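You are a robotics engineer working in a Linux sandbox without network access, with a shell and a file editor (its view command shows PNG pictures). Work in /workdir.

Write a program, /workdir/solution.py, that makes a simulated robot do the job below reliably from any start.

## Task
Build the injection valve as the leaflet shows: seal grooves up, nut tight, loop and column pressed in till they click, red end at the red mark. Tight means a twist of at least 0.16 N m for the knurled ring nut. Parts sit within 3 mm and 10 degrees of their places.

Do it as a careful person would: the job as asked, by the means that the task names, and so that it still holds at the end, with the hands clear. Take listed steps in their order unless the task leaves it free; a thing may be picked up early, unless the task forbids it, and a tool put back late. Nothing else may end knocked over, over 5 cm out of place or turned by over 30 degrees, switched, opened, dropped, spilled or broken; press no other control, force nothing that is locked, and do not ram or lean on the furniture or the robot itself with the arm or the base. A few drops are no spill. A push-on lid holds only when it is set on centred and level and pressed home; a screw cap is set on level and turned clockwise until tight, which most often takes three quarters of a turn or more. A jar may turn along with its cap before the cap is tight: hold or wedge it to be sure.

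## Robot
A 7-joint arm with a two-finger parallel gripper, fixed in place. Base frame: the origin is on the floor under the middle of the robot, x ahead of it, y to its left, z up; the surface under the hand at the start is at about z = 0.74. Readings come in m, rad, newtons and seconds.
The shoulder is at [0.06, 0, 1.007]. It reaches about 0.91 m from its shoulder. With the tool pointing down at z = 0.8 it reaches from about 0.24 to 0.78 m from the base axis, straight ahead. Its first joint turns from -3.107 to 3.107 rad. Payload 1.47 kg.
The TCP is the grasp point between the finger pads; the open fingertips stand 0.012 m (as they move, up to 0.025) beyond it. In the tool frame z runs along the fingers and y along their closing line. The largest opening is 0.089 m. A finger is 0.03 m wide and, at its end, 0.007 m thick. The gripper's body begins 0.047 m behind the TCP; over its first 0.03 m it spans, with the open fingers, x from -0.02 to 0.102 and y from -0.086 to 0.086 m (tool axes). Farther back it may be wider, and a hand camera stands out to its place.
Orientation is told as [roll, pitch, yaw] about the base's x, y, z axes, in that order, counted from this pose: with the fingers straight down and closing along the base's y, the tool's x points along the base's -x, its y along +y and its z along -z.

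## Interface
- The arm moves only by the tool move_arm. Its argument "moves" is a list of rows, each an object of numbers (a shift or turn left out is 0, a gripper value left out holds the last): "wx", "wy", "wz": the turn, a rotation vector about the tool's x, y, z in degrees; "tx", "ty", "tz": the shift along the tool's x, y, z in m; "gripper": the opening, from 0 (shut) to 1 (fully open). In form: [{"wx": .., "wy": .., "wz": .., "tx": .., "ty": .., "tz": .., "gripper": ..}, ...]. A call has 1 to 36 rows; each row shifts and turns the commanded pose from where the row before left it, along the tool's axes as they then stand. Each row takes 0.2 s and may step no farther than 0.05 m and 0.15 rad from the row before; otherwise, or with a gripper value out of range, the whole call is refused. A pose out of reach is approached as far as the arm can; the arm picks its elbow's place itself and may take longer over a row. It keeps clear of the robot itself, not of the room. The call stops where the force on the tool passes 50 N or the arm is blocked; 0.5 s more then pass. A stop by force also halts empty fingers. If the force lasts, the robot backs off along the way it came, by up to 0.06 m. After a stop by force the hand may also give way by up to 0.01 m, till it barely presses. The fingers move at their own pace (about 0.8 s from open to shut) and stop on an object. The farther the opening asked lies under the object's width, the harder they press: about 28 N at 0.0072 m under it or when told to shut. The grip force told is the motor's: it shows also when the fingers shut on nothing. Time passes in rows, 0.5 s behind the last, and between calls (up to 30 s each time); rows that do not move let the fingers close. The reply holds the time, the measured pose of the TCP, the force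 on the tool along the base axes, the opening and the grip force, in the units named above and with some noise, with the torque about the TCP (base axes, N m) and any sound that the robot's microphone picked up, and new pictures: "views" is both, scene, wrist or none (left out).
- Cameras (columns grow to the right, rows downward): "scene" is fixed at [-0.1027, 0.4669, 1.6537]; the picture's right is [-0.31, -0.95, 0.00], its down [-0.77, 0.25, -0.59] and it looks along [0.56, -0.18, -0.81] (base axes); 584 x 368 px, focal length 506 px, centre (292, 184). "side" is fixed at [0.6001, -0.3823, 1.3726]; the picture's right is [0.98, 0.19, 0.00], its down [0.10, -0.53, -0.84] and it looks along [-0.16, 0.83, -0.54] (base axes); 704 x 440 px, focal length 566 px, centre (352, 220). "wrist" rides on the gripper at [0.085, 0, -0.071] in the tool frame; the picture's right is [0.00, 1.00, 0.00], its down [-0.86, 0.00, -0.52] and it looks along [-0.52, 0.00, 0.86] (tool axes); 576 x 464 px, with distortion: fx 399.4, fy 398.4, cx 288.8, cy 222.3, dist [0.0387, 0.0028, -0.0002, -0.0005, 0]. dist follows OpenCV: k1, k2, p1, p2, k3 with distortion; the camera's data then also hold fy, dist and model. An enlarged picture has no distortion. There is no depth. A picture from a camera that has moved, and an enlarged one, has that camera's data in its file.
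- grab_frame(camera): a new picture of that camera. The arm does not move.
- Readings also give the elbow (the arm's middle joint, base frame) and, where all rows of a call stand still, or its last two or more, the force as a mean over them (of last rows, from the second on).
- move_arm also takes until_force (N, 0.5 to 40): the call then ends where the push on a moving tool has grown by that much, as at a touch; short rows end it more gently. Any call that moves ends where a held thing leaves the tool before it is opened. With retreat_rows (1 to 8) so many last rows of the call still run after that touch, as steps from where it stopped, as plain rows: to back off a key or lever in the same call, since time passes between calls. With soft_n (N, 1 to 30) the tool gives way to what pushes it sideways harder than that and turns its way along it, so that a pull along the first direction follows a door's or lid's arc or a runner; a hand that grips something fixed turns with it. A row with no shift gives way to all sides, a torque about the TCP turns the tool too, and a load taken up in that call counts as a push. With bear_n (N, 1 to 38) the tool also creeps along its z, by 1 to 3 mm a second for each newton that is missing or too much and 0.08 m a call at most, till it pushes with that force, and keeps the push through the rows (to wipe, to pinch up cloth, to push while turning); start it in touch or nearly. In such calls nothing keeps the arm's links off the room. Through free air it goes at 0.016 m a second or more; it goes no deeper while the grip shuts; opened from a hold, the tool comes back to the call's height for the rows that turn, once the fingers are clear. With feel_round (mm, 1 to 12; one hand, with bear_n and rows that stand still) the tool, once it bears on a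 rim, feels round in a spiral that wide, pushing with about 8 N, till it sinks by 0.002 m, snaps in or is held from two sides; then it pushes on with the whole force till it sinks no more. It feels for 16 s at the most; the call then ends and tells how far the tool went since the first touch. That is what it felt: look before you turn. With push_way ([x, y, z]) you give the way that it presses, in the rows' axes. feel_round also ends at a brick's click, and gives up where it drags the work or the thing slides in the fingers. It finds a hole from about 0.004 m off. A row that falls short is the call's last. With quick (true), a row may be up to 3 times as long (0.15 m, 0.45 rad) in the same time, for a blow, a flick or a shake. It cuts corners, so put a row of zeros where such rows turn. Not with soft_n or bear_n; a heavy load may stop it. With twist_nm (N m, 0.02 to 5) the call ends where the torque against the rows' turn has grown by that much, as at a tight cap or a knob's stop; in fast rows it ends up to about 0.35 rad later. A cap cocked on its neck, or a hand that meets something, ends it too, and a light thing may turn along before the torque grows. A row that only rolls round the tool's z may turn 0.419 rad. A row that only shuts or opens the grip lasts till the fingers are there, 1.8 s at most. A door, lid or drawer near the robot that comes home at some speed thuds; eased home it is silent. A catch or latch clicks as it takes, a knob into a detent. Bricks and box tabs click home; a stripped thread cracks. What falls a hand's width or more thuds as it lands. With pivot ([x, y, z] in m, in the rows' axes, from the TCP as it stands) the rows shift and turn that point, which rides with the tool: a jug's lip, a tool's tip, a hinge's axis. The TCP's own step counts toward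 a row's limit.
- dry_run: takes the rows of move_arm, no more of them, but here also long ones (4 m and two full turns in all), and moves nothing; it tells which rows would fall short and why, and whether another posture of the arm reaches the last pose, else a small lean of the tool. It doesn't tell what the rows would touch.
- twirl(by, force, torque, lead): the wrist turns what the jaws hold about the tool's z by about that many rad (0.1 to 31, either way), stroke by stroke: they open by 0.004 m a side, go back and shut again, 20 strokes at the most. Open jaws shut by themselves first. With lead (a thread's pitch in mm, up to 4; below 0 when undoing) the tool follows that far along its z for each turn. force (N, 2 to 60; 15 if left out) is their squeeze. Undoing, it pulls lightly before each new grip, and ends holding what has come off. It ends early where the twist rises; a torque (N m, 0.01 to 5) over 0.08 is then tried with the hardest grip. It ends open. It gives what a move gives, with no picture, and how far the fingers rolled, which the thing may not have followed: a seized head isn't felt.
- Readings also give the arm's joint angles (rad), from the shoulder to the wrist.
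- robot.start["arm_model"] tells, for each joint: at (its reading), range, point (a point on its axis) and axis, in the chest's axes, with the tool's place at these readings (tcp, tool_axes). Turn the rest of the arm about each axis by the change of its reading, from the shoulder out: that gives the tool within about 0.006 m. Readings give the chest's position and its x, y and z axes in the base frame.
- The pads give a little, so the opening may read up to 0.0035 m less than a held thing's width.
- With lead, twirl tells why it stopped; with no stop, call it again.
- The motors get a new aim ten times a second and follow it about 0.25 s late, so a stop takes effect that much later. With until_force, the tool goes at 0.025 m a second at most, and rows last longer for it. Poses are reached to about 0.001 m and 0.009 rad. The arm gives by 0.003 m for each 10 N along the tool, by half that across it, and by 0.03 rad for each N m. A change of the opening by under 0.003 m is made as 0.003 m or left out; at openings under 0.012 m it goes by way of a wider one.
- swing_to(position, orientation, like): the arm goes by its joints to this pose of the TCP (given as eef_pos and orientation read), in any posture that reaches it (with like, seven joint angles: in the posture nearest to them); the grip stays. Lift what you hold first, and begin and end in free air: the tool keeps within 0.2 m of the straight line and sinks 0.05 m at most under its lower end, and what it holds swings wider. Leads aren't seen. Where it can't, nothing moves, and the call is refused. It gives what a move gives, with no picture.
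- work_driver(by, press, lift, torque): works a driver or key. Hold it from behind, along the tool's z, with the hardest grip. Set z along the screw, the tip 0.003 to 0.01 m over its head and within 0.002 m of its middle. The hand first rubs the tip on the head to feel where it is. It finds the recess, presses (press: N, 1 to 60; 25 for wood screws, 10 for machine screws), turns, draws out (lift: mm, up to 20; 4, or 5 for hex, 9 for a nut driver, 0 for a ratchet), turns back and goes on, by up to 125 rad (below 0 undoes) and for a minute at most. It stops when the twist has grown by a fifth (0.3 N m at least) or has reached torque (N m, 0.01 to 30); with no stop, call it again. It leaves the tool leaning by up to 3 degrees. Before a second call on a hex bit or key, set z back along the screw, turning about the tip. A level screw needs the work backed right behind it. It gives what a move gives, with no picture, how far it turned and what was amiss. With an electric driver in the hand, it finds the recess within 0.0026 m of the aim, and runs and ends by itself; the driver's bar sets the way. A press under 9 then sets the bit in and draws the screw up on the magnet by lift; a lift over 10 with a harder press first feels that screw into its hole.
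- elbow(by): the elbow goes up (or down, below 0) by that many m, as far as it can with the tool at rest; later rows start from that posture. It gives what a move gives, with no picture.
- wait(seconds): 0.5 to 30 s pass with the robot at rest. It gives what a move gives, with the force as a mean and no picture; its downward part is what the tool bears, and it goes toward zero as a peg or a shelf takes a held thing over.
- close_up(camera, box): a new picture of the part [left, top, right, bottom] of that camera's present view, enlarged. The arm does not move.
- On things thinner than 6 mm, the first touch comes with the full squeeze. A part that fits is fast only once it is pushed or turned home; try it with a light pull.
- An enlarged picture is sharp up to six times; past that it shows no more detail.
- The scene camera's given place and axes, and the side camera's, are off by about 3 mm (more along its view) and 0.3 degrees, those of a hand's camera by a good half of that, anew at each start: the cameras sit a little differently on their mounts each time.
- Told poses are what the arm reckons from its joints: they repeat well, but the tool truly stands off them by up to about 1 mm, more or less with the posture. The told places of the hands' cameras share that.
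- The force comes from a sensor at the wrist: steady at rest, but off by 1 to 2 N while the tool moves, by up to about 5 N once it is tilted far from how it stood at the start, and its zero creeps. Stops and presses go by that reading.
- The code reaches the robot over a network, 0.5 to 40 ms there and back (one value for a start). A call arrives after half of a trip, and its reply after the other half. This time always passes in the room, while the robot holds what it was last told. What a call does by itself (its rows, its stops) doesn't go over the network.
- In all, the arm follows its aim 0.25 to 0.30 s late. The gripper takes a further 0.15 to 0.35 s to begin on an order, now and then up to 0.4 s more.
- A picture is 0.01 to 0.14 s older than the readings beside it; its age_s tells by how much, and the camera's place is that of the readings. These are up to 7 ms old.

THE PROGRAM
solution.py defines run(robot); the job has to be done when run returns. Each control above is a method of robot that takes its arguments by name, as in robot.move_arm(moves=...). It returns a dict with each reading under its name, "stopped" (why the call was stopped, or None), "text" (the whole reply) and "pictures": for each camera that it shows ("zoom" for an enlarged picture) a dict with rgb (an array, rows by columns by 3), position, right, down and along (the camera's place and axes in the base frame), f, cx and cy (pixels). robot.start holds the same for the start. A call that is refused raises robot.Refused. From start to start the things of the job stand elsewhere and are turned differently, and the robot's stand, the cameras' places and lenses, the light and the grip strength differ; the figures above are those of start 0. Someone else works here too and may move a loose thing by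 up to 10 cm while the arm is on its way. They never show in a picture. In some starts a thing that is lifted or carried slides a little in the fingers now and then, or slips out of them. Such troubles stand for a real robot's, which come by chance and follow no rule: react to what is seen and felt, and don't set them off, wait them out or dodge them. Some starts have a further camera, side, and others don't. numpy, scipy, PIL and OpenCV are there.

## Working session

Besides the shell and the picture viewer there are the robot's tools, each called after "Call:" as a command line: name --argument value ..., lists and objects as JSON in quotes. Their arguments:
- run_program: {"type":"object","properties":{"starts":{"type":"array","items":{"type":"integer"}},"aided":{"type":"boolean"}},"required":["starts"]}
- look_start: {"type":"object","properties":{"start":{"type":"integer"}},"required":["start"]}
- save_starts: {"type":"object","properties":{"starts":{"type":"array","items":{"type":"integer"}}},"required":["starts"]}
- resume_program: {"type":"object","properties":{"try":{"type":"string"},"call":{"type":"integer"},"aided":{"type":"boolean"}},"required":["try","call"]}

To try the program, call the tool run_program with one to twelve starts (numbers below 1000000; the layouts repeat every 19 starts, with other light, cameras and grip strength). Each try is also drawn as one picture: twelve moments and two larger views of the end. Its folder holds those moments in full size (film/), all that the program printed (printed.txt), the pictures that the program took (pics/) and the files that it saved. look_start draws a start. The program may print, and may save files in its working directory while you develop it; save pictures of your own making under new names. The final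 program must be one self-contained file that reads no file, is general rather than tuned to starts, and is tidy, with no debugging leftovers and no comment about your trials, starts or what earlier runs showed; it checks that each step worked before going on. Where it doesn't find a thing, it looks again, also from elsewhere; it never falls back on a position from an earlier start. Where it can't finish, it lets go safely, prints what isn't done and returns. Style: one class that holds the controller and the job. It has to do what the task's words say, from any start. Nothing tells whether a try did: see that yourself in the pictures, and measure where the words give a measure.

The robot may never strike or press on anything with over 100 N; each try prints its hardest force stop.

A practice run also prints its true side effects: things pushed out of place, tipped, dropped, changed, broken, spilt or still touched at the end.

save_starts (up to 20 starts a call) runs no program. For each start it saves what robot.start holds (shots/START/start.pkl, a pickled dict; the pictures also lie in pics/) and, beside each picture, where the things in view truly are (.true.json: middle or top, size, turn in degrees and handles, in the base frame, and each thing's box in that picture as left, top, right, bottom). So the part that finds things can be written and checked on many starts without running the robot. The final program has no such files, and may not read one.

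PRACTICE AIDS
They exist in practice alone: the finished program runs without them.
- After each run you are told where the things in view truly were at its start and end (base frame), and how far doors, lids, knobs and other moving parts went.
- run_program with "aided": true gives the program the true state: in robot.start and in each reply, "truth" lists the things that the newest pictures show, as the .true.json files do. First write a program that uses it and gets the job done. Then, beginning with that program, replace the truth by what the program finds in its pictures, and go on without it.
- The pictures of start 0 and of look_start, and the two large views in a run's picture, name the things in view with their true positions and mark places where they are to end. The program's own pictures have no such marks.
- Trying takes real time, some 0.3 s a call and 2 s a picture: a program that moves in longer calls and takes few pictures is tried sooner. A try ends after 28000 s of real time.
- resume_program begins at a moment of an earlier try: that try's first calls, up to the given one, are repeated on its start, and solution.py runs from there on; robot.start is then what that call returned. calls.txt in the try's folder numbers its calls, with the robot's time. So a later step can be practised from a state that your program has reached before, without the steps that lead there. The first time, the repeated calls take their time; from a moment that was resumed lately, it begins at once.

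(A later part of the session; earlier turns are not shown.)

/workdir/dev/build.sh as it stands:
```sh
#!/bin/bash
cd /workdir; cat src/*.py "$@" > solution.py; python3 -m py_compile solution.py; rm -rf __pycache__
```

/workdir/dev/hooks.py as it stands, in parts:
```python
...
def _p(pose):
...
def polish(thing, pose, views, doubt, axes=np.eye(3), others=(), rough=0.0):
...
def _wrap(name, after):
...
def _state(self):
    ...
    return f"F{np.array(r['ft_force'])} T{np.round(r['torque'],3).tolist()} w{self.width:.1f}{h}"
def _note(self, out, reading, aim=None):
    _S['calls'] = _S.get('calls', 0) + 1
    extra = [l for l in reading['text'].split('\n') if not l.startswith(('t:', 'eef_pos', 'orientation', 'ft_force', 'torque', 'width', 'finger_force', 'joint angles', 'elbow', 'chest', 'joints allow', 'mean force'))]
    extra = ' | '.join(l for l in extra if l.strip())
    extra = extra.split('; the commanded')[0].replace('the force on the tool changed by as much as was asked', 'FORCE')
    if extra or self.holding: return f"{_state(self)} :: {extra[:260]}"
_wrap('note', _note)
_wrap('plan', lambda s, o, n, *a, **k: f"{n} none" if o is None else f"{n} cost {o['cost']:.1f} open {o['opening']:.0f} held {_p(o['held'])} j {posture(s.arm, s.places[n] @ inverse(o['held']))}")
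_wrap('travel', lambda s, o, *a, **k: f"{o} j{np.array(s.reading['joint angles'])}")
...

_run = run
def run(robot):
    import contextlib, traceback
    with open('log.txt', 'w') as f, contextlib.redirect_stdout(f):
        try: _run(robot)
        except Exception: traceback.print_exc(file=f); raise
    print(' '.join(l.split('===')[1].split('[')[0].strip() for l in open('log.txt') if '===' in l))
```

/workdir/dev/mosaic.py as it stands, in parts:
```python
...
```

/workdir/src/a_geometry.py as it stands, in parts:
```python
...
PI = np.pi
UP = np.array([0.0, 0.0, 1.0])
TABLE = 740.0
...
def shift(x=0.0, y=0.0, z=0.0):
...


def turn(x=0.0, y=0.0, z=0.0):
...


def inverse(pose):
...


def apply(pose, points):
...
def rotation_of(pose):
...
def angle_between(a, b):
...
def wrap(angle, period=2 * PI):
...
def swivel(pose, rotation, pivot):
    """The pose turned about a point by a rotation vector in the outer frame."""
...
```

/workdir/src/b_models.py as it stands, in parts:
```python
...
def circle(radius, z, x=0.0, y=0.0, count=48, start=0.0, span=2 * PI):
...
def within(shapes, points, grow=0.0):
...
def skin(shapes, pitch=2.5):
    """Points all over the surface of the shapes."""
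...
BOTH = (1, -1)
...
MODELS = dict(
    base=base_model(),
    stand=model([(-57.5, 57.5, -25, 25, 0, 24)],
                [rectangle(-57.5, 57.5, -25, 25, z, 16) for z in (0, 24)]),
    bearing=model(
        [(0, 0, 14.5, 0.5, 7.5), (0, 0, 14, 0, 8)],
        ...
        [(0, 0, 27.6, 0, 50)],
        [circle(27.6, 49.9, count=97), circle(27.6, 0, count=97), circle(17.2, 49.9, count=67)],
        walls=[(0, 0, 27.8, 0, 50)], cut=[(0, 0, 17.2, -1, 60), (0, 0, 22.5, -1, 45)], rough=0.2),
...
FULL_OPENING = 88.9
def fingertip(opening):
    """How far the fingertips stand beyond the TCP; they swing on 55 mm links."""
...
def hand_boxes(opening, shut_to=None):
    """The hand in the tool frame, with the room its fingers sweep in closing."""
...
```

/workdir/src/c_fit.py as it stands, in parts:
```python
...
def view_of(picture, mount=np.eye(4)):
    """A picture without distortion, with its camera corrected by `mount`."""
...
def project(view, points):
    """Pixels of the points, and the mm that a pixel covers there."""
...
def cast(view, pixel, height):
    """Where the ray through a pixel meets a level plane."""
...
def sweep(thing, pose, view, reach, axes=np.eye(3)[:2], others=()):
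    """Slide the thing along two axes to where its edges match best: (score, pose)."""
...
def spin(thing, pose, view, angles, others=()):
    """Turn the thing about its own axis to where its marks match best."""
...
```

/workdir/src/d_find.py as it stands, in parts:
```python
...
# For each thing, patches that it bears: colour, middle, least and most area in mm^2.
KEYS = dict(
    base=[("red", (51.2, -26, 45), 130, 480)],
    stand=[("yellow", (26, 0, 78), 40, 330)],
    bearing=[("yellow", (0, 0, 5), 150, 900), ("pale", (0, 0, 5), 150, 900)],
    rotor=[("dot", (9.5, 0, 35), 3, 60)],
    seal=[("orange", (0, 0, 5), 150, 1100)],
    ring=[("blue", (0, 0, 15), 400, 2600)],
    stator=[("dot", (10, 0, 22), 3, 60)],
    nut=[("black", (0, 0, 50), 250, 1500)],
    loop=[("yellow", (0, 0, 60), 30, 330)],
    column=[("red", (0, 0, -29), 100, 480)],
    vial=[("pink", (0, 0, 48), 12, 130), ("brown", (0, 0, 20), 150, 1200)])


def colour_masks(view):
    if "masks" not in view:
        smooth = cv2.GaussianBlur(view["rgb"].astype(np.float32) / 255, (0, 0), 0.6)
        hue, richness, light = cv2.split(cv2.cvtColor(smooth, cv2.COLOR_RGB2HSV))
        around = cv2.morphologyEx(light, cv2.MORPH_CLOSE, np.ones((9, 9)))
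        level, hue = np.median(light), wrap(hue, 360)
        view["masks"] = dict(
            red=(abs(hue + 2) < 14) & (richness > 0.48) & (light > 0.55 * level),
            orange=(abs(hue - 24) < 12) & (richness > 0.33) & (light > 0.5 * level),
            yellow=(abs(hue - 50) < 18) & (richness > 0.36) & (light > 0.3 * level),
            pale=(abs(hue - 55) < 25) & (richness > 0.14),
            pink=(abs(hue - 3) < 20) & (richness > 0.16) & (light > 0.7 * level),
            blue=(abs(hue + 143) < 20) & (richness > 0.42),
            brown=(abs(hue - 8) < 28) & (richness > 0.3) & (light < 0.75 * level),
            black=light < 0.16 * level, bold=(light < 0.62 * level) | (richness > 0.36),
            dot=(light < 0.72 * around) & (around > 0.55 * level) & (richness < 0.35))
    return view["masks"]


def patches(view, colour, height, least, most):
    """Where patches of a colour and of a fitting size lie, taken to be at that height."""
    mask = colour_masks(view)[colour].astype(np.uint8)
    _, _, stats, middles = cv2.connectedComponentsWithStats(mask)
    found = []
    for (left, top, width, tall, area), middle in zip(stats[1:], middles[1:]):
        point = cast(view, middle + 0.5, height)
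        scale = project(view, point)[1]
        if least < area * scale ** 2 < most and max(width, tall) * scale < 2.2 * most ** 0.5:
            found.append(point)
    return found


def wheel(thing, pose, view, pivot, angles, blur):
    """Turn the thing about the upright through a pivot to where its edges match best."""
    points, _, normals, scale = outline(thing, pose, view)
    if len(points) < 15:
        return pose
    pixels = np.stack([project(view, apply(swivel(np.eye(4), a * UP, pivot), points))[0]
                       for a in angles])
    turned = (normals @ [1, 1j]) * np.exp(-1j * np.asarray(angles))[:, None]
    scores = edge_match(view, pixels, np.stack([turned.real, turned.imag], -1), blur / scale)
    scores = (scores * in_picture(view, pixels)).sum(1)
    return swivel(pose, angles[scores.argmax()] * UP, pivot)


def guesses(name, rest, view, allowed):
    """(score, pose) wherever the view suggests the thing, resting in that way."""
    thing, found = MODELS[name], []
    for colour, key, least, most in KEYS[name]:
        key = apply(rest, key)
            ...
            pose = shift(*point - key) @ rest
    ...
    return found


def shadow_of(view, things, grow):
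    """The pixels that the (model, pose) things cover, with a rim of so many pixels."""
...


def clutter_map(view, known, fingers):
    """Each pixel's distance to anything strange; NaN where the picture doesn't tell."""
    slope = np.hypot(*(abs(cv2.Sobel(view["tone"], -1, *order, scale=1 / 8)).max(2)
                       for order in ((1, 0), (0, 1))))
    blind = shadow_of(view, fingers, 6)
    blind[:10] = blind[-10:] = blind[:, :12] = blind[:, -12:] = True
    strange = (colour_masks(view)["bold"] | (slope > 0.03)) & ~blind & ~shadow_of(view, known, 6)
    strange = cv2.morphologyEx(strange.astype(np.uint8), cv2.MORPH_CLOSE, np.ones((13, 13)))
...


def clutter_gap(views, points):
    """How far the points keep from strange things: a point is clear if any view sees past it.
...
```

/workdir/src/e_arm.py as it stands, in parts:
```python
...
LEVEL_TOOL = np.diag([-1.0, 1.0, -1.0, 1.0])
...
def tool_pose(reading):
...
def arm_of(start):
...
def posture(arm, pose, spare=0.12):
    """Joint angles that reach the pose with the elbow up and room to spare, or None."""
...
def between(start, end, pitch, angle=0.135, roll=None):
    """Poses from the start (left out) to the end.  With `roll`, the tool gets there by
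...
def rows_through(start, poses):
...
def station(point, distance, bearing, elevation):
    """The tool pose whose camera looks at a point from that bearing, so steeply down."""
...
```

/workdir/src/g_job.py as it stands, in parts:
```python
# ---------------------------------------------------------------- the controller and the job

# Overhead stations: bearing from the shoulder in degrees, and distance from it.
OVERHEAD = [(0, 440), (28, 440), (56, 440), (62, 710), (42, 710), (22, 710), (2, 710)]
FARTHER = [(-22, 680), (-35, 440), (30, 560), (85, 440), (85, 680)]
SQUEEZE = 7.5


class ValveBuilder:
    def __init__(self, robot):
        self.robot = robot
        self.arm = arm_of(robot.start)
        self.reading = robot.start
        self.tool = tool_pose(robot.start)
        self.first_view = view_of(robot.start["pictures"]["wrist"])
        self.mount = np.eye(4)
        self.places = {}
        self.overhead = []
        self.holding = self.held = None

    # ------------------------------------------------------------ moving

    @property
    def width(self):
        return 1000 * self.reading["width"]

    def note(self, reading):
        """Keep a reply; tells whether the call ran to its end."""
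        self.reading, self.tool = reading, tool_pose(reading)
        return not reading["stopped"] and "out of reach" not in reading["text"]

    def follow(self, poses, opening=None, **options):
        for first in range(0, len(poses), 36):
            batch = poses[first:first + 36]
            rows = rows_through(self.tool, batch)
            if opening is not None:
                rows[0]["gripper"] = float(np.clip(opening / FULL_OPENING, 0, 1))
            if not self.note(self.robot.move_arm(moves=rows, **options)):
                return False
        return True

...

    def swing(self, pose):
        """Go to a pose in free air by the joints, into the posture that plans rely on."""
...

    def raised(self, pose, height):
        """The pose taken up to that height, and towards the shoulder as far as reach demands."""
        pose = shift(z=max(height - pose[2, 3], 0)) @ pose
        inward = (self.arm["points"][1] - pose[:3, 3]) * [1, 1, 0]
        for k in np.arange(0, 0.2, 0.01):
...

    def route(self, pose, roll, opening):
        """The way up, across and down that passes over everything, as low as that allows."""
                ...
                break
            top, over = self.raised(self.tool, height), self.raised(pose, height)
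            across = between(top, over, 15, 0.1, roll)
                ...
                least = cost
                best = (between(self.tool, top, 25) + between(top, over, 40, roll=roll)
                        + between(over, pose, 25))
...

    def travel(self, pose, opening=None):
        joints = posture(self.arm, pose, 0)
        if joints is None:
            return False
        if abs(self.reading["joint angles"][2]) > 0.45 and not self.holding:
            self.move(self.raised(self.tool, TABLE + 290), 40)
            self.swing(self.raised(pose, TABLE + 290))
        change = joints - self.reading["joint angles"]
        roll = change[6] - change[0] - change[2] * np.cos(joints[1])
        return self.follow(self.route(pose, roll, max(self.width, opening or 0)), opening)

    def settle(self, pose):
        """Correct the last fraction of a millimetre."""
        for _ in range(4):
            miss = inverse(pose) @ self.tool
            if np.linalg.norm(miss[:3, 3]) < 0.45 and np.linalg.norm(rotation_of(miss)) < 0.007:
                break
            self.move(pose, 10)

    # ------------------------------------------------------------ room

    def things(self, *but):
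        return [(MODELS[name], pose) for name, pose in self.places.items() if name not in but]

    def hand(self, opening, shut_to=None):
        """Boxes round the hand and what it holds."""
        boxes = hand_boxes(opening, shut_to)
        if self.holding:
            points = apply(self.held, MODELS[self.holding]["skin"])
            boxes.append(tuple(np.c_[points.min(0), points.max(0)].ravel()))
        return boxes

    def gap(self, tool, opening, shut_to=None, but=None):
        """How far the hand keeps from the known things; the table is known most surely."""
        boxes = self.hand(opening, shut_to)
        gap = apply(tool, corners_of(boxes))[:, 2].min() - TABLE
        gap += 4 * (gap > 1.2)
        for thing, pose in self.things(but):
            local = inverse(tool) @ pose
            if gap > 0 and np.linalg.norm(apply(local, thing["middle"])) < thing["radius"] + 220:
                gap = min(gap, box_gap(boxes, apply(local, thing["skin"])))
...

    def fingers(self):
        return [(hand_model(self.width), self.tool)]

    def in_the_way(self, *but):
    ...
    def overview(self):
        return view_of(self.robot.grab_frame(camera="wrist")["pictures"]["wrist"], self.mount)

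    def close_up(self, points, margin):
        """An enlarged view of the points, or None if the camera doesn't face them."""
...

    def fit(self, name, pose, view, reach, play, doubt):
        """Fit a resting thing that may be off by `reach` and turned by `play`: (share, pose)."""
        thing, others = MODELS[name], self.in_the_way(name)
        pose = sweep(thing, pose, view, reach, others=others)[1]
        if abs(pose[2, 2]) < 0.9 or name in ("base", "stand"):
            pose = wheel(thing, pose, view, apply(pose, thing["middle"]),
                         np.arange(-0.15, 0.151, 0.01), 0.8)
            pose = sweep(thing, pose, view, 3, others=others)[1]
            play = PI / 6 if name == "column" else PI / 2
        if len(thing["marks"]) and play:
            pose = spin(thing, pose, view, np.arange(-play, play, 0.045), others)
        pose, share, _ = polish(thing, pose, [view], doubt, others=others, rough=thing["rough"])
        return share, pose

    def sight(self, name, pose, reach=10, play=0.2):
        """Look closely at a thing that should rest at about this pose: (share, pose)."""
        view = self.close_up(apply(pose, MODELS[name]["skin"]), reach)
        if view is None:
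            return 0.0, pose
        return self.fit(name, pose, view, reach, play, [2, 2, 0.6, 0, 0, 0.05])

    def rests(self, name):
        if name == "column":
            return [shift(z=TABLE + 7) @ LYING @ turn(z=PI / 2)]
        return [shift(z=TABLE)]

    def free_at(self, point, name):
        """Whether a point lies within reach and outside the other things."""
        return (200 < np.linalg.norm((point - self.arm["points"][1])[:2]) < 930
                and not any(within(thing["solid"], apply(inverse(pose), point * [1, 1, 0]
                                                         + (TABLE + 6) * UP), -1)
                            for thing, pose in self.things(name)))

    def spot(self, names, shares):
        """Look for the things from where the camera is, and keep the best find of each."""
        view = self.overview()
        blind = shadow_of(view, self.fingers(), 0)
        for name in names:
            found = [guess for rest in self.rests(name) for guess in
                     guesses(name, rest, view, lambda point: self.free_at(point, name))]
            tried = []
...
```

```bash
cd /workdir && sed -n '/calibrate/,$p' runs/013_start19/log.txt | grep -v -e '^chest' -e '^elbow' -e '^joint' -e '^orient' -e '^eef' | cut -c1-250
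```

```text
[40 cpu1] calibrate True mount [ 0.53 -1.44  1.76] [ 0.71 -0.27  4.46] base [392.  470.  740.2] y-45.3 t0.0
[40 cpu2] plan bearing cost 0.9 open 39 held [-0.  -0.  26.7] y45.0 t0.0 j [ 0.72  0.33  0.    2.27 -0.    0.54 -0.07]
[47] travel True j[ 0.87  0.25 -0.15  2.27  0.07  0.63 -0.12]
   o39 bearing 0.95 n181 [410.  307.4 740.1] y-0.0 t0.0 d[0.1 0.1 0.1]
[56]  F[ 0.1  0.1 -0.4] T[-0.01, 0.01, -0.01] w28.7 part [ 128.2 -101.6    9.8] y45.3 t0.0 :: 
[59]  F[ 0.2  0.  -0.3] T[-0.01, 0.02, 0.0] w28.7 part [-0.7 -0.6 87.1] y59.8 t0.5 :: 
[59] travel True j[ 1.02  0.46 -0.07  1.76  0.04  0.92 -0.11]
   o40 bearing 0.83 n151 [391.3 471.  827.5] y14.5 t0.4 d[0.2 0.9 0.2]
[59] measure_held True held [ 0.6 -0.3 26.4] y44.9 t0.5
   o41 base 0.63 n79 [392.1 469.7 740.2] y-45.3 t0.0 d[ 0.1 -0.3  0. ]
[60]  F[ 0.2  0.3 -0.3] T[-0.05, 0.03, 0.0] w28.7 part [ 0.5 -0.1 78.9] y60.3 t0.3 :: 
[61]  F[ 0.1  0.2 -0.4] T[-0.04, 0.01, -0.01] w28.7 part [ 0.8  0.1 80.4] y59.8 t0.3 :: 
[62]  F[ 0.2  0.1 -0.2] T[-0.01, 0.03, 0.0] w28.7 part [ 0.4 -0.3 78.6] y60.3 t0.3 :: 
[62]  F[ 0.3  0.  -0.4] T[0.0, 0.04, -0.01] w28.7 part [ 0.1 -0.2 79.8] y59.8 t0.4 :: 
[64]  F[ 0.6 -0.4  3. ] T[-0.01, 0.05, 0.0] w28.7 part [ 0.3  0.8 73. ] y59.8 t0.4 :: 
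   o42 bearing 0.86 n144 [392.5 470.3 813.2] y14.5 t0.1 d[-0.  -0.1 -0. ]
[67 cpu2] fit_part === bearing True [ 0.1  0.5 73. ] y59.8 t0.1
[67 cpu4] plan rotor cost 1.6 open 39 held [-0.   0.  51.2] y-105.0 t0.0 j [ 0.8   0.84  0.    1.32  0.    0.98 -1.57]
[74] travel True j[ 0.72  0.8   0.11  1.29 -0.09  1.06 -1.51]
   o43 rotor 0.88 n169 [520.6 471.5 740.1] y-119.9 t0.0 d[-0.  -0.1  0. ]
[82]  F[ 0.2  0.2 -0.9] T[-0.04, 0.03, 0.0] w28.7 part [89.4 92.1 10.3] y-74.6 t0.1 :: 
[87]  F[ 0.2  0.2 -0.8] T[-0.04, 0.04, 0.0] w28.3 part [ 0.8  0.3 85.8] y-179.8 t0.2 :: 
[87] travel True j[ 1.07  0.45 -0.14  1.71  0.07  0.99  0.39]
   o44 rotor 0.67 n129 [392.3 469.7 824.5] y134.3 t0.1 d[-0.5  0.1 -1.6]
   o45 rotor 0.85 n161 [391.4 468.9 823.6] y133.3 t0.8 d[-0.4 -0.1 -0.1]
[87] measure_held True held [-1.9 -0.1 54. ] y-103.4 t0.6
   o46 base 0.75 n116 [392.  469.7 740.3] y-45.3 t0.0 d[-0.1 -0.3  0.1]
[88]  F[ 0.1  0.2 -0.8] T[-0.04, 0.01, 0.01] w28.3 part [ 0.  -0.5 79.8] y-179.9 t0.1 :: 
[92]  F[0.  0.2 0.4] T[-0.02, 0.0, -0.01] w28.3 part [-0.  -0.1 59.1] y-179.9 t0.1 :: stopped in row 16: FORCE
   o47 rotor 0.90 n163 [392.1 470.1 799.3] y133.9 t0.2 d[-0.1 -0.1  0. ]
[96 cpu5] fit_part === rotor True [-0.   0.1 59.1] y179.2 t0.2
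[96 cpu2] plan seal cost 1.6 open 39 held [ 0.   0.  28.7] y-75.0 t0.0 j [ 1.19  0.85  0.    1.37 -0.    0.92  1.31]
[100] travel True j[ 1.31  0.81 -0.16  1.35  0.13  1.    1.24]
   o48 seal 1.00 n133 [302.6 605.4 740.2] y69.3 t0.0 d[-0.2  0.  -0.3]
[109]  F[-0.1  0.2 -0.6] T[-0.04, -0.01, 0.0] w19.2 part [-158.5   31.1    9.5] y114.6 t0.1 :: stopped in row 4: the held thing left the tool
[113]  F[ 0.3  0.1 -0.1] T[-0.02, 0.05, -0.01] w21.3 part [ -0.5  -0.3 104.6] y-179.9 t0.2 :: 
[113] travel True j[ 0.96  0.43  0.    1.74 -0.01  0.97 -0.08]
   o49 seal 0.11 n8 [391.8 470.7 844.5] y134.6 t0.3 d[ 0.3  0.6 -0.3]
   o50 seal 0.24 n22 [395.7 477.7 837.8] y134.8 t0.5 d[0.1 0.5 0.2]
   o51 seal 0.22 n22 [395.9 477.5 837.4] y134.8 t6.9 d[ 0.  -0.1 -0.1]
   o52 seal 0.23 n22 [394.7 475.4 835.5] y134.8 t4.4 d[ 0.2  0.3 -0.7]
   o53 seal 0.20 n20 [396.7 479.  835.8] y135.3 t12.5 d[-0.2 -0.3 -0.3]
   o54 seal 0.26 n25 [393.5 473.2 834.5] y135.0 t12.0 d[ 0.  -0.4 -0.8]
   o55 seal 0.21 n21 [396.2 478.2 836.2] y135.8 t19.6 d[0.2 0.3 0.1]
   o56 seal 0.26 n24 [392.7 471.9 835.1] y135.7 t20.0 d[-0.  -0.2 -0.5]
[113] measure_held False held [ 9.4 -0.2 36.3] y-75.0 t0.8
   o57 rotor 0.00 n0 [392.1 470.1 799.3] y133.9 t0.2 d[0. 0. 0.]
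[114]  F[ 0.1  0.3 -0.1] T[-0.06, 0.03, 0.0] w21.3 part [ 0.6  0.  97. ] y-179.9 t0.3 :: 
[115]  F[ 0.   0.4 -0.2] T[-0.06, 0.01, 0.0] w21.3 part [ 0.1 -0.6 97.5] y-179.9 t0.2 :: 
[116]  F[ 0.   0.3 -0.1] T[-0.05, 0.01, 0.0] w21.3 part [-0.5  0.8 97.9] y-179.9 t0.1 :: 
[116]  F[ 0.3  0.1 -0.1] T[-0.02, 0.03, 0.0] w21.3 part [ 0.4  0.1 96.8] y179.5 t0.3 :: 
[118]  F[ 0.   0.4 -0.1] T[-0.07, 0.0, 0.0] w21.3 part [-0.1 -0.6 89.2] y-179.9 t0.1 :: 
   o58 seal 0.41 n50 [394.  472.5 827.6] y134.2 t0.1 d[ 0.3  0.  -1.8]
[121 cpu3] fit_part === seal True [-0.4  3.1 87.4] y179.5 t0.1
[121] plan ring cost 0.2 open 53 held [-0.   0.  33.6] y105.0 t0.0 j [ 0.9   0.32  0.    2.26 -0.    0.56  0.69]
[124] travel True j[ 1.    0.24 -0.1   2.25  0.04  0.65  0.65]
   o59 ring 0.93 n203 [352.5 366.4 740.2] y-92.8 t0.0 d[-0.2 -0.  -0.3]
[130]  F[ 0.1  0.3 -0.7] T[-0.06, 0.01, 0.0] w42.3 part [  45.6 -101.1   10.7] y-47.5 t0.0 :: 
[134]  F[ 0.6  0.2 -0.9] T[-0.05, 0.06, 0.0] w42.3 part [  1.    0.9 111.9] y-0.1 t0.3 :: 
[134] travel True j[ 1.    0.43 -0.05  1.71  0.02  1.   -0.1 ]
   o60 ring 0.91 n191 [393.5 470.2 852.1] y-45.2 t0.4 d[ 0.1  0.3 -0. ]
[134] measure_held True held [ 0.1 -0.  33.1] y105.1 t0.2
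   o61 base 0.78 n113 [392.2 469.7 740.2] y-45.3 t0.0 d[ 0.1 -0.3  0. ]
[135]  F[ 0.1  0.1 -0.7] T[-0.01, 0.02, 0.0] w42.3 part [ -0.4  -0.6 105.5] y0.1 t0.1 :: 
[136]  F[ 0.   0.1 -0.6] T[-0.02, 0.0, 0.0] w42.3 part [  0.2   0.4 104.8] y0.1 t0.1 :: 
[136]  F[ 0.1  0.3 -0.5] T[-0.05, 0.02, 0.0] w42.3 part [  1.2  -0.1 106.3] y0.1 t0.2 :: 
[137]  F[ 0.   0.5 -0.6] T[-0.07, 0.01, 0.0] w42.3 part [ -0.2  -0.6 104.3] y-0.4 t0.4 :: 
[142]  F[ 1.2 -0.1  2.5] T[-0.06, 0.02, -0.01] w42.3 part [ 0.1  0.3 72.8] y-0.0 t0.3 :: 
   o62 ring 0.88 n165 [391.8 470.2 813.3] y-45.2 t0.2 d[0.  0.1 0.3]
[145 cpu1] fit_part === ring True [-0.3 -0.  73.1] y0.1 t0.2
[145] plan stator cost 0.0 open 43 held [-0.  -0.  33.5] y105.0 t0.0 j [ 1.06  0.36  0.    2.19 -0.    0.59  0.06]
[148] travel True j[ 1.04  0.29  0.02  2.17 -0.01  0.69  0.06]
   o63 stator 0.92 n228 [298.5 425.1 740.4] y-48.2 t0.0 d[-0.2 -0.2 -0.1]
[157]  F[ 0.1  0.3 -1.8] T[-0.05, 0.02, 0.0] w32.9 part [-33.1 -98.7  10. ] y-2.9 t0.0 :: 
[160]  F[ 0.3  0.4 -1.7] T[-0.06, 0.05, 0.0] w32.9 part [  0.5   0.3 112.7] y-0.3 t0.5 :: 
[160] travel True j[ 0.98  0.43 -0.03  1.7   0.01  1.01 -0.1 ]
   o64 stator 0.87 n181 [392.1 470.3 852.7] y-45.7 t0.4 d[-0.4  0.5 -0.2]
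[160] measure_held True held [-1.1 -0.6 34.2] y105.5 t0.3
   o65 base 0.81 n51 [391.8 469.8 740.2] y-45.3 t0.0 d[-0.2 -0.2 -0. ]
[160]  F[ 0.1  0.  -1.9] T[-0.01, 0.02, 0.0] w32.9 part [ -0.6  -0.4 104.9] y0.1 t0.1 :: 
[161]  F[-0.2  0.5 -2.1] T[-0.08, -0.03, 0.0] w32.9 part [  1.   -0.  105.9] y0.1 t0.1 :: 
[162]  F[-0.2  0.6 -1.8] T[-0.1, -0.03, 0.0] w32.9 part [ -0.6  -0.7 105. ] y0.1 t0.1 :: 
[163]  F[ 0.1  0.3 -1.8] T[-0.04, 0.01, 0.0] w32.9 part [  0.4   0.7 106.1] y-0.4 t0.5 :: 
[165]  F[ 0.7 -0.3  2.6] T[-0.1, 0.06, 0.02] w32.9 part [-0.2  0.1 98.9] y0.1 t0.2 :: 
   o66 stator 0.85 n210 [391.7 470.2 839.6] y-45.3 t0.2 d[-0.   0.2  0.5]
[168 cpu1] fit_part === stator True [-0.4 -0.1 99.4] y0.0 t0.2
[168] plan nut cost 0.1 open 66 held [-0.   0.  49.7] y15.0 t0.0 j [ 0.35  0.28  0.    2.25 -0.    0.61  0.09]
[173] travel True j[ 0.62  0.21 -0.27  2.23  0.1   0.71  0.01]
   o67 nut 0.95 n217 [501.  158.3 740.4] y-0.0 t0.0 d[0.1 0.1 0. ]
[181]  F[ 0.   0.3 -1.2] T[-0.04, 0.0, -0.01] w54.2 part [ 298.3 -141.5   10.1] y45.3 t0.0 :: 
[185]  F[ 0.2  0.2 -1.2] T[-0.03, 0.02, 0.0] w54.2 part [ -0.8   0.2 129.7] y90.0 t0.2 :: 
[185] travel True j[ 0.98  0.39 -0.02  1.67  0.01  1.08 -0.1 ]
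   o68 nut 0.93 n207 [391.3 470.5 869.8] y44.7 t0.1 d[-0.3 -0.2 -0.1]
[185] measure_held True held [-0.5 -0.1 49.8] y15.2 t0.4
   o69 stator 0.73 n47 [391.7 470.4 839.6] y-45.3 t0.2 d[-0.   0.1 -0. ]
[186]  F[ 0.   0.4 -1.3] T[-0.06, 0.0, 0.0] w54.2 part [  1.2   0.1 123. ] y89.9 t0.2 :: 
[187]  F[-0.1  0.5 -1.4] T[-0.08, -0.01, 0.0] w54.2 part [ -0.5  -0.3 121.9] y89.9 t0.2 :: 
[188]  F[ 0.   0.3 -1.1] T[-0.05, 0.0, 0.0] w54.2 part [  0.3   0.5 123.8] y90.4 t0.2 :: 
[189]  F[-0.1  0.3 -1.2] T[-0.05, 0.0, 0.0] w54.2 part [ -0.5  -0.2 123.5] y89.9 t0.4 :: 
[197]  F[ 1.4 -0.7 -1.4] T[-0.08, -0.06, 0.01] w54.2 part [-1.  -0.2 69.3] y89.9 t0.6 :: 
[199]  F[ 0.1 -1.2 -0.2] T[-0.07, -0.07, -0.01] w54.2 part [ 0.3  0.2 67.4] y89.9 t0.4 :: stopped in row 5: FORCE
[233]  F[0.1 0.4 0.3] T[-0.07, 0.01, 0.0] w69.3 tool [392.6 469.7 850.7] y-96.0 t0.7 :: fingers rolled: 9.006 | strokes: 4
t: 233.1
ft_force: [0.1, 0.4, 0.3]
mean force: [-0.13, 0.32, 0.22]
torque: [-0.07, 0.01, 0.0]
width: 0.0693
finger_force: 0.1
fingers rolled: 9.006
strokes: 4
[274]  F[0.1 0.1 0.1] T[-0.02, 0.02, -0.01] w69.3 tool [392.5 469.8 849.2] y-71.8 t0.7 :: fingers rolled: 9.006 | strokes: 4
t: 274.1
ft_force: [0.1, 0.1, 0.1]
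mean force: [0.16, 0.26, 0.07]
torque: [-0.02, 0.02, -0.01]
width: 0.0693
finger_force: 0.2
fingers rolled: 9.006
strokes: 4
   o70 nut 0.72 n144 [392.  468.2 806.6] y44.6 t0.2 d[ 0.   0.6 -1. ]
[277 cpu2] fit_part === nut True [ 1.2 -1.3 66.4] y89.9 t0.2
[277] plan loop cost 9.3 open 20 held [10.7  0.  36.9] y180.0 t24.0 j [ 1.11  1.19  0.    0.73 -0.45  1.22 -1.5 ]
[285] travel True j[ 1.07  1.13  0.2   0.7  -0.62  1.35 -1.46]
   o71 loop 0.61 n66 [471.9 606.4 757.1] y-21.8 t0.0 d[-0.1 -0.1  0.1]
[294]  F[-0.1  0.4 -0.3] T[-0.06, -0.01, -0.02] w10.1 part [-40.9 152.8  27.2] y23.5 t0.0 :: 
[297]  F[-0.1  0.2 -0.4] T[-0.04, -0.02, -0.01] w10.1 part [ -0.6  -0.1 129.4] y-0.2 t0.2 :: 
[297] travel True j[ 0.95  0.53  0.21  1.53 -0.52  1.3  -1.02]
   o72 loop 0.61 n51 [391.6 470.1 869.8] y-45.4 t0.8 d[ 0.1 -0.2  0.2]
   o73 loop 0.63 n53 [391.5 470.2 870. ] y-45.5 t1.1 d[-0.  -0.1  0.4]
   o74 loop 0.54 n44 [394.1 467.8 866. ] y-45.6 t4.5 d[ 1.  -0.9 -0.5]
   o75 loop 0.52 n40 [392.3 469.5 870.3] y-45.4 t3.1 d[-1.1  1.   0.1]
   o76 loop 0.40 n32 [390.5 471.2 867.5] y-45.4 t10.7 d[-0.1 -0.1  0.3]
   o77 loop 0.47 n37 [392.7 469.  872.8] y-45.4 t12.5 d[ 0.8 -0.9 -0.2]
   o78 loop 0.40 n32 [388.7 473.1 864.7] y-45.0 t19.5 d[-0.4  0.3  0.3]
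   o79 loop 0.42 n39 [402.6 459.1 871.2] y-45.6 t21.0 d[ 0.9 -1.1 -0.4]
[297] measure_held True held [10.4 -0.1 36.1] y-179.8 t23.5
   o80 stator 0.78 n83 [391.2 471.  839.6] y-45.3 t0.2 d[-0.5  0.8  0. ]
[298]  F[-0.2  0.4 -0.1] T[-0.05, -0.03, 0.0] w10.1 part [ -0.2  -0.1 123. ] y-0.1 t0.2 :: 
[298]  F[-0.3  0.   0. ] T[-0.01, -0.04, 0.01] w10.1 part [ -1.3   0.5 122.4] y0.5 t0.3 :: 
[299]  F[-0.3  0.2 -0.2] T[-0.03, -0.03, 0.0] w10.1 part [ -1.4   0.5 122.3] y-0.1 t0.3 :: 
[300]  F[-0.4  0.2 -0.2] T[-0.03, -0.05, 0.0] w10.1 part [ -0.2  -0.1 123.5] y0.0 t0.3 :: 
[302]  F[0.1 0.3 0.6] T[-0.06, -0.06, 0.0] w10.1 part [ -0.3   0.7 119.8] y0.0 t0.3 :: stopped in row 6: FORCE
[307]  F[-0.3 -4.2  9.7] T[-0.24, -0.12, 0.01] w10.1 part [  0.4   0.3 114. ] y-0.4 t0.1 :: heard: snap
   o81 loop 0.67 n63 [391.6 470.1 854.2] y-46.2 t0.4 d[ 0. -0.  0.]
[312 cpu2] fit_part === loop True [ -0.4  -0.2 114. ] y-0.9 t0.4
[312] plan column none
[312] fit_part === column False [315.3  28.6   6.9] y-170.6 t90.0
```

```bash
cd /workdir && R=runs/013_start19; python3 dev/mosaic.py m.png 3 520 $R/o045*.jpg $R/o069*.jpg $R/o070*.jpg $R/o071*.jpg $R/o072*.jpg $R/o081*.jpg; grep -n twirl $R/calls.txt
```

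```text
170:170 233.1 s twirl
171:171 274.1 s twirl
```

View /workdir/m.png

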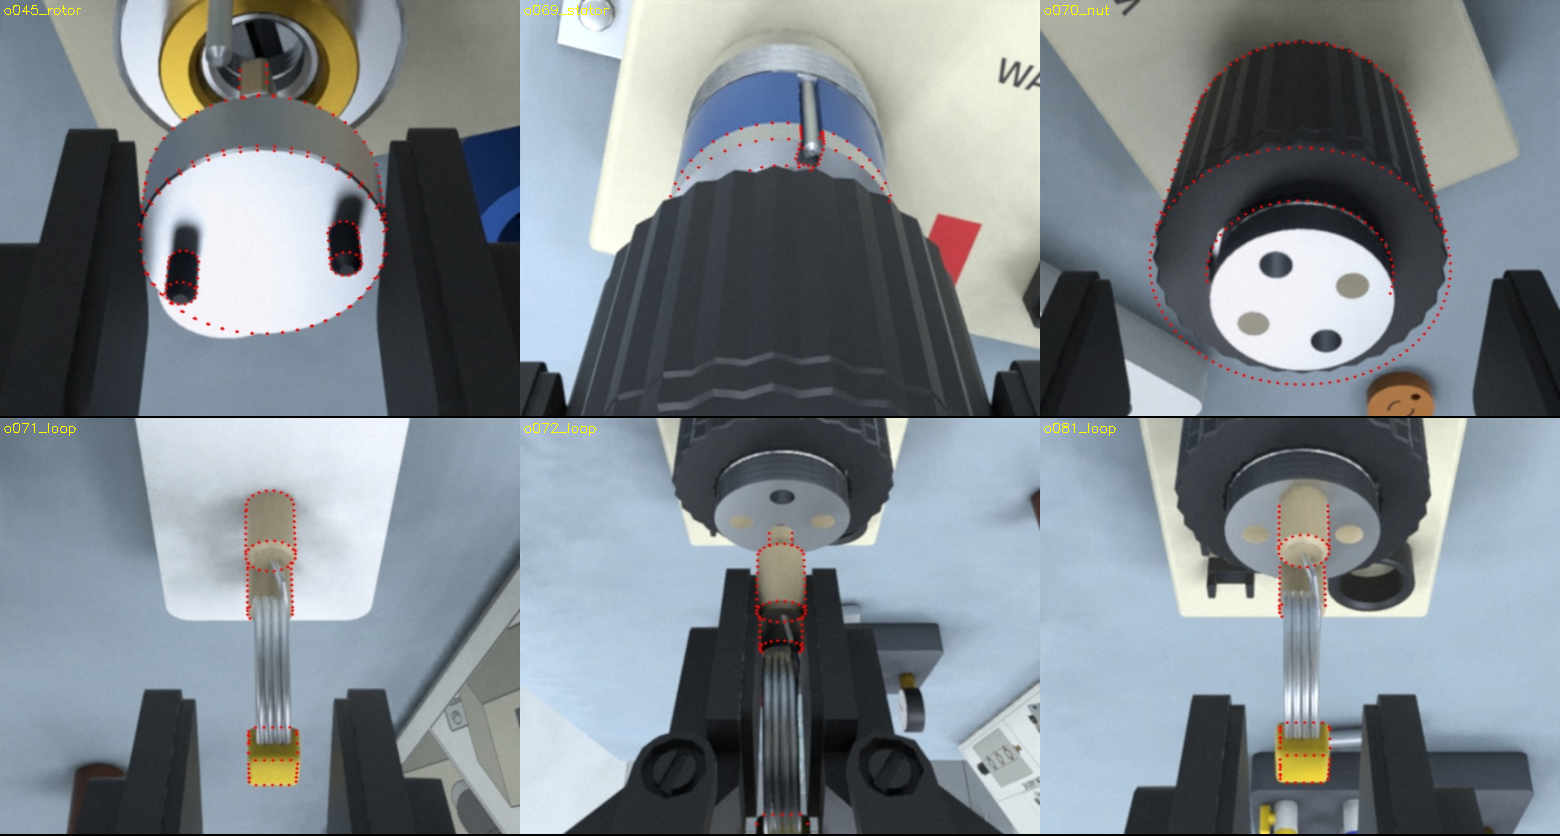

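```bash
cd /workdir && cat > dev/p_nut.py <<'E'

def run(robot):
    b = ValveBuilder.__new__(ValveBuilder)
    for i in range(3):
        r = robot.twirl(by=4, force=25, torque=0.2, lead=2.0)
        print([l for l in r['text'].split('\n') if not l.startswith(('chest', 'elbow', 'joint', 'orient'))], {k: v for k, v in r.items() if k not in ('text', 'truth', 'chest axes', 'chest position', 'joint angles', 'elbow', 'pictures', 'eef_pos', 'orientation')})
        if r['stopped']: break
    for i in range(3):
        r = robot.move_arm(moves=[dict(gripper=0.5)])
        r = robot.move_arm(moves=[dict(), dict(), dict()]); print(r['torque'], r['finger_force'], r['orientation'])
        r = robot.move_arm(moves=[dict(wz=2)] * 20, twist_nm=0.2 + 0.05 * i)
        print(r['stopped'], r['torque'], r['orientation'], r['eef_pos'], [l for l in r['text'].split('\n') if 'heard' in l])
        robot.move_arm(moves=[dict(gripper=0.75)])
E
dev/build.sh dev/p_nut.py
```

```text
(no output)
```

Call:
resume_program --try "013_start19" --call 171

```text
start 19: the program ran to its end; ended at 304 s after 13 calls; force stops 0; side effects: none; picture: runs/014_start19/film.png
truly, at the start (base frame, m): thrust bearing middle [0.411, 0.308, 0.744], turned 45.0 degrees; rotor shaft middle [0.521, 0.471, 0.759], turned -120.0 degrees; rotor seal middle [0.303, 0.606, 0.744], turned 69.0 degrees; stator ring middle [0.353, 0.367, 0.753], turned 87.0 degrees; stator middle [0.299, 0.425, 0.751], turned -48.0 degrees; waste vial middle [0.616, 0.475, 0.764], turned -150.0 degrees; knurled ring nut middle [0.501, 0.158, 0.765], turned -86.0 degrees; sample loop middle [0.472, 0.606, 0.788], turned -22.0 degrees; trap column middle [0.638, 0.266, 0.747], turned 54.0 degrees
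truly, at the end (base frame, m): thrust bearing middle [0.393, 0.47, 0.817], turned 60.0 degrees; rotor shaft middle [0.392, 0.47, 0.818], turned 134.0 degrees; rotor seal middle [0.303, 0.608, 0.744], turned 71.0 degrees; stator ring middle [0.392, 0.47, 0.826], turned 135.0 degrees; stator middle [0.392, 0.47, 0.85], turned -45.0 degrees; waste vial middle [0.616, 0.475, 0.764], turned -150.0 degrees; knurled ring nut middle [0.393, 0.47, 0.827], turned -40.0 degrees; sample loop middle [0.472, 0.606, 0.788], turned -22.0 degrees; trap column middle [0.638, 0.266, 0.747], turned 54.0 degrees; valve parts stand middle [0.448, 0.616, 0.752], turned -22.0 degrees; valve leaflet middle [0.738, 0.642, 0.873], turned -31.0 degrees; yellow stopcock middle [0.644, 0.197, 0.775], turned -45.0 degrees; blue sorbent cartridge middle [0.678, 0.231, 0.777], turned -45.0 degrees; blue fraction tube middle [0.709, 0.262, 0.789], turned -45.0 degrees; blue stopcock middle [0.675, 0.166, 0.775], turned -45.0 degrees; yellow sorbent cartridge middle [0.709, 0.2, 0.777], turned -45.0 degrees
['t: 288.6', 'eef_pos: [0.3917, 0.4706, 0.8497]', 'ft_force: [-0.1, 0.3, -0.1]', 'mean force: [0.17, 1.07, -0.22]', 'torque: [-0.04, -0.01, 0.0]', 'width: 0.0693', 'finger_force: 0.0', 'fingers rolled: 0.628', 'strokes: 2', 'stopped: the twist at the wrist rose to the torque asked for'] {'stopped': 'the twist at the wrist rose to the torque asked for', 't': 288.6, 'ft_force': [-0.1, 0.3, -0.1], 'mean force': [0.17, 1.07, -0.22], 'torque': [-0.04, -0.01, 0.0], 'width': 0.0693, 'finger_force': 0.0, 'fingers rolled': 0.628, 'strokes': 2}
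[0.18, -0.23, -0.08] 28.3 [-0.007, 0.003, 2.084]
stopped in row 2: the torque grew by the amount asked; the commanded pose is now the measured one [-0.11, 0.22, -0.28] [-0.005, 0.004, 2.067] [0.392, 0.4708, 0.8498] []
[-0.13, 0.07, 0.07] 28.0 [-0.005, 0.004, 2.075]
stopped in row 3: the torque grew by the amount asked; the commanded pose is now the measured one [-0.14, 0.01, -0.2] [-0.002, 0.005, 2.046] [0.3918, 0.4714, 0.8499] []
[-0.15, 0.2, 0.01] 28.0 [-0.003, 0.003, 2.054]
stopped in row 3: the torque grew by the amount asked; the commanded pose is now the measured one [-0.24, 0.27, -0.24] [-0.002, 0.006, 2.033] [0.3916, 0.4719, 0.8499] []
```

```bash
cd /workdir && python3 - <<'E'
def sub(f,a,b):
    s=open(f).read(); assert a in s,(f,a); open(f,'w').write(s.replace(a,b))
sub('src/b_models.py','circle(17.2, 49.9, count=67)],','circle(17.2, 49.9, count=67),\n         circle(22.5, 0, count=67)],')
f='src/d_find.py'
s=open(f).read()
a=s.index('KEYS = dict('); b=s.index('def colour_masks')
s=s[:a]+'''KEYS = dict(
    base=[("red", (51.2, -26, 45), 130, 480)],
    stand=[("yellow", (26, 0, 78), 40, 330)],
    bearing=[("yellow", (0, 0, 5), 150, 900), ("pale", (0, 0, 5), 150, 900)],
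    rotor=[("dot", (9.5, 0, 35), 3, 60), ("busy", (0, 0, 22), 250, 2600)],
    seal=[("orange", (0, 0, 5), 150, 1100)],
    ring=[("blue", (0, 0, 15), 400, 2600)],
    stator=[("dot", (10, 0, 22), 3, 60), ("busy", (0, 0, 10), 400, 3200)],
    nut=[("black", (0, 0, 50), 250, 1500), ("dark", (0, 0, 25), 1500, 6000)],
    loop=[("yellow", (0, 0, 58), 30, 330)],
    column=[("red", (0, 0, -29), 100, 480)],
    vial=[("pink", (0, 0, 48), 12, 130), ("brown", (0, 0, 17), 150, 1200)])


'''+s[b:]
s=s.replace('''        level, hue = np.median(light), wrap(hue, 360)
''','''        level, hue = np.median(light), wrap(hue, 360)
        slope = np.hypot(*(abs(cv2.Sobel(view["tone"], -1, *order, scale=1 / 8)).max(2)
                           for order in ((1, 0), (0, 1))))
''')
s=s.replace('''            black=light < 0.16 * level, bold=(light < 0.62 * level) | (richness > 0.36),
''','''            black=light < 0.16 * level, dark=light < 0.55 * level,
            bold=(light < 0.62 * level) | (richness > 0.36) | (slope > 0.03),
            busy=cv2.morphologyEx((slope > 0.016).astype(np.uint8), cv2.MORPH_CLOSE,
                                  np.ones((9, 9))) > 0,
''')
a=s.index('def patches'); b=s.index('def wheel')
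s=s[:a]+'''def patches(view, colour, least, most, covered):
    """The middles of the patches of a colour that have about such an area."""
    mask = (colour_masks(view)[colour] & ~covered).astype(np.uint8)
    _, _, stats, middles = cv2.connectedComponentsWithStats(mask)
    found = []
    for (_, _, width, tall, area), middle in zip(stats[1:], middles[1:] + 0.5):
        scale = project(view, cast(view, middle, TABLE + 30))[1]
        if least < area * scale ** 2 < most and max(width, tall) * scale < 2.2 * most ** 0.5:
            found.append(middle)
    return found


'''+s[b:]
a=s.index('def guesses'); b=s.index('def shadow_of')
s=s[:a]+'''def resting(name, tilt):
    """The thing lying on the plane z = 0 with its axis tipped by that angle."""
    pose = turn(y=tilt) @ turn(z=PI / 2)
    return shift(z=-apply(pose, MODELS[name]["skin"])[:, 2].min()) @ pose


def guesses(name, tilt, view, covered, landing):
    """(score, pose) wherever the view suggests the thing, resting at that tilt.
    `landing(pixel, height)` tells where a point of that height over its support lies."""
    thing, rest, found = MODELS[name], resting(name, tilt), []
    on_end = abs(np.sin(tilt)) < 0.1
    for colour, key, least, most in KEYS[name]:
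        key = apply(rest, key)
        for pixel in patches(view, colour, least, most, covered):
            point = landing(pixel, key[2])
            if point is None:
                continue
            pose = shift(*point - key) @ rest
            if most < 500:
                pose = wheel(thing, pose, view, point, np.arange(0, 2 * PI, 0.05), 2.0)
                found.append(sweep(thing, pose, view, 3))
            else:
                found += [sweep(thing, swivel(pose, angle * UP, point), view, 10)
                          for angle in ([0] if on_end else np.arange(0, 2 * PI, 0.2))]
    return found


def grooved(view, pose):
    """Whether the face of a seal that is uppermost in this pose shows the dark grooves."""
    rings = np.stack([circle(radius, 8)[:, :3] for radius in np.arange(3.5, 7, 0.25)])
    pixels = project(view, apply(pose, rings))[0]
    red = cv2.remap(view["tone"], (pixels - 0.5).astype(np.float32), None, cv2.INTER_LINEAR)[..., 0]
    return (red.min(0) < 0.85 * np.percentile(red, 80)).mean() > 0.2


'''+s[b:]
a=s.index('    slope = np.hypot(*(abs(cv2.Sobel(view["tone"], -1, *order, scale=1 / 8)).max(2)\n                       for order'); b=s.index('    blind = shadow_of(view, fingers, 6)')
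s=s[:a]+s[b:]
s=s.replace('strange = (colour_masks(view)["bold"] | (slope > 0.03)) & ~blind','strange = colour_masks(view)["bold"] & ~blind')
open(f,'w').write(s)
E
cat > src/f_plan.py <<'E'
# ---------------------------------------------------------------- the job's parts and their grips

HALVES = (0, PI)
FLAT, TURNED_OVER = PI / 2, PI
THIN = [(4.5, 2.8), (6, 2)]


def part(label, seat, entry, mate, grips, tilts, turns=None, short=0.0):
    """seat: its place on the base.  entry: how far above that it first meets anything.
    mate: the thing that takes it.  grips: (place along its axis, how far the fingertips pass
    that).  tilts: the ways it can lie on a table, the usual one first.  turns: the turns about
    its axis that fit (None: any).  short: how far above the seat the fingers leave it."""
    return dict(label=label, seat=seat, entry=entry, mate=mate, grips=grips, tilts=tilts,
                turns=turns, short=short)


PARTS = dict(
    bearing=part("thrust bearing", shift(z=72.7), 5, "base", THIN, (0, FLAT)),
    rotor=part("rotor shaft", shift(z=58.7), 19, "base", [(27, 3.7), (28.5, 2)],
               (0, FLAT, 1.15, 2.8), HALVES),
    seal=part("rotor seal", shift(z=90.7), 5, "rotor", THIN, (0, FLAT), HALVES),
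    ring=part("stator ring", shift(z=72.7), 31, "base", [(15, 7), (21, 4)], (0, FLAT), HALVES),
    stator=part("stator", shift(z=98.7), 5, "base", [(15, 6), (18, 4)],
                (0, 1.89, TURNED_OVER), HALVES),
    nut=part("ring nut", shift(z=61.7), 59, "stator", [(36, 10), (43, 6)],
             (0, FLAT, TURNED_OVER), short=5.8),
    loop=part("sample loop", shift(z=113.7), 7, "stator", [(14, 5), (16.5, 3)], (FLAT, 0), HALVES),
    column=part("trap column", shift(92, -26, 56.7) @ turn(y=FLAT), 7, "base", [(0, 3.5)],
                (FLAT,), short=5.5),
    vial=part("waste vial", shift(100, 24, 45), 13, "base", [(25, 7), (42, 5)],
              (0, FLAT, TURNED_OVER)))
REVERSIBLE = dict(bearing=8, ring=26)
THREAD_PITCH, TIGHT, LEAST_TWIST = 2.0, 0.24, 0.16


def turned_over(height):
    return shift(z=height) @ turn(x=PI)


def squared(held):
    """The turn about a held part's axis that puts the fingers' closing line along y."""
    return turn(z=np.arctan2(held[1, 0], held[1, 1]))


def twins(name, pose, held):
    """The poses of a held part that are as good as this one."""
    if PARTS[name]["turns"] is None:
        turns = HALVES if name == "column" else np.arange(12) * PI / 6
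        poses = [pose @ turn(z=a) @ squared(held) for a in turns]
    else:
        poses = [pose @ turn(z=a) for a in PARTS[name]["turns"]]
    if name in REVERSIBLE:
        poses += [p @ turned_over(REVERSIBLE[name]) for p in poses]
    return poses


def grips_of(name, pose):
    """(cost, pose of the part in the tool frame, width) for grips that come down on the part
    in this pose, the most natural ones first."""
    points, axis = MODELS[name]["skin"], pose[:3, 2]
    if abs(axis[2]) > 0.7:
        angles = np.arange(0, 2 * PI, PI / 2 if name == "loop" else PI / 12)
        closings = [pose[:3, :3] @ [-np.sin(a), np.cos(a), 0] for a in angles]
    else:
        level = np.cross(UP, axis)
        closings = [s * level / np.linalg.norm(level) for s in BOTH]
    choices = itertools.product(closings, np.arange(-64, 65, 8), enumerate(PARTS[name]["grips"]),
                                (0, 4, -4, 9, -9, 12, -12))
    for cost, closing, tilt, (height, depth), aside in sorted(
            ((abs(tilt) / 12 + rank + abs(aside) / 6, closing, tilt, grip, aside)
             for closing, tilt, (rank, grip), aside in choices), key=lambda choice: choice[0]):
        across = closing @ pose[:3, :3]
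        width = 2 * (points[abs(points[:, 2] - height) < 1.5] @ across).max()
        down = closing * closing[2] - UP
        down /= np.linalg.norm(down)
        tool = shift(*apply(pose, [0, 0, height]))
        tool[:3, :3] = np.c_[np.cross(closing, down), closing, down]
        tool = tool @ turn(y=np.radians(tilt)) @ shift(aside, 0, depth - fingertip(width))
        held = inverse(tool) @ pose
        x, y, z = apply(held, points).T
        touched = (abs(x) < 15) & (z < fingertip(width)) & (abs(y) > width / 2 - 0.25)
        if touched.any() and abs(y[touched]).max() < width / 2 + 0.6 and z.min() > -44 \
                and (name != "loop" or width > 20 or np.ptp(x[touched]) > 12):
            yield cost, held, width


@functools.lru_cache(8)
def box_skin(boxes):
    return skin(boxes, 12)


@functools.lru_cache(8)
def box_corners(boxes):
    return np.array([c for b in boxes for c in itertools.product(b[:2], b[2:4], b[4:])])


def box_gap(boxes, points):
    """The least distance from the points to the hand's boxes, below 0 inside one."""
    points = points[(abs(points - [20, 0, -110]) < [120, 125, 205]).all(1)].astype(np.float32)
    if not len(points):
        return 99.0
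    x, y, z = (np.maximum(low[:, None] - values, values - high[:, None]) for values, (low, high)
               in zip(points.T, np.array(boxes, np.float32).T.reshape(3, 2, -1)))
    return float(np.maximum(np.maximum(x, y), z).min())


def cramped(gap):
    """The cost of having only so much room."""
    return np.inf if gap < 1.2 else max(0.0, 6 - gap) ** 2 / 6


E
python3 - <<'E'
s=open('/workdir/src/g_job.py').read()
keep=lambda a,b: s[s.index(a):s.index(b)]
head='''# ---------------------------------------------------------------- the controller and the job

# Overhead stations: bearing from the shoulder in degrees, and distance from it.
OVERHEAD = [(0, 440), (28, 440), (56, 440), (62, 710), (42, 710), (22, 710), (2, 710)]
FARTHER = [(-22, 680), (-35, 440), (30, 560), (85, 440), (85, 680)]
SQUEEZE = 7.5
ON_TABLE = (2, 2, 0.6, 0, 0, 0.05)
ANYHOW = (2, 2, 2, 0.04, 0.04, 0.05)
NUDGES = [(0, 0), (0, 0), (0.9, 0), (-0.9, 0), (0, 0.9), (0, -0.9)]


class ValveBuilder:
    """A step that fails raises RuntimeError; the part is then looked for and tried again."""

    def __init__(self, robot):
        self.robot = robot
        self.arm = arm_of(robot.start)
        self.shoulder = self.arm["points"][1]
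        self.reading = robot.start
        self.tool = self.aim = tool_pose(robot.start)
        self.first_view = view_of(robot.start["pictures"]["wrist"])
        self.mount = np.eye(4)
        self.places = {}
        self.last_seen = {}
        self.footprint = []
        self.overhead = []
        self.holding = self.held = self.held_width = None
        self.clicked = False
        self.done = []

    # ------------------------------------------------------------ moving

    @property
    def width(self):
        return 1000 * self.reading["width"]

    def note(self, reading, aim=None, trust=1.0):
        """Take in a reply; tells whether the call ran to its end.  The arm settles a little
        beside its aim, so the aim that is kept leans to the measured pose only by `trust`."""
        self.reading, self.tool = reading, tool_pose(reading)
        self.clicked |= any(sound in reading["text"] for sound in ("snap", "click"))
        whole = not reading["stopped"] and "out of reach" not in reading["text"]
        if whole and aim is not None:
            miss = inverse(aim) @ self.tool
            self.aim = aim @ shift(*trust * miss[:3, 3]) @ turn(*trust * rotation_of(miss))
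        else:
            self.aim = self.tool
        if self.holding and ("left the tool" in reading["text"]
                             or self.width < self.held_width - 4):
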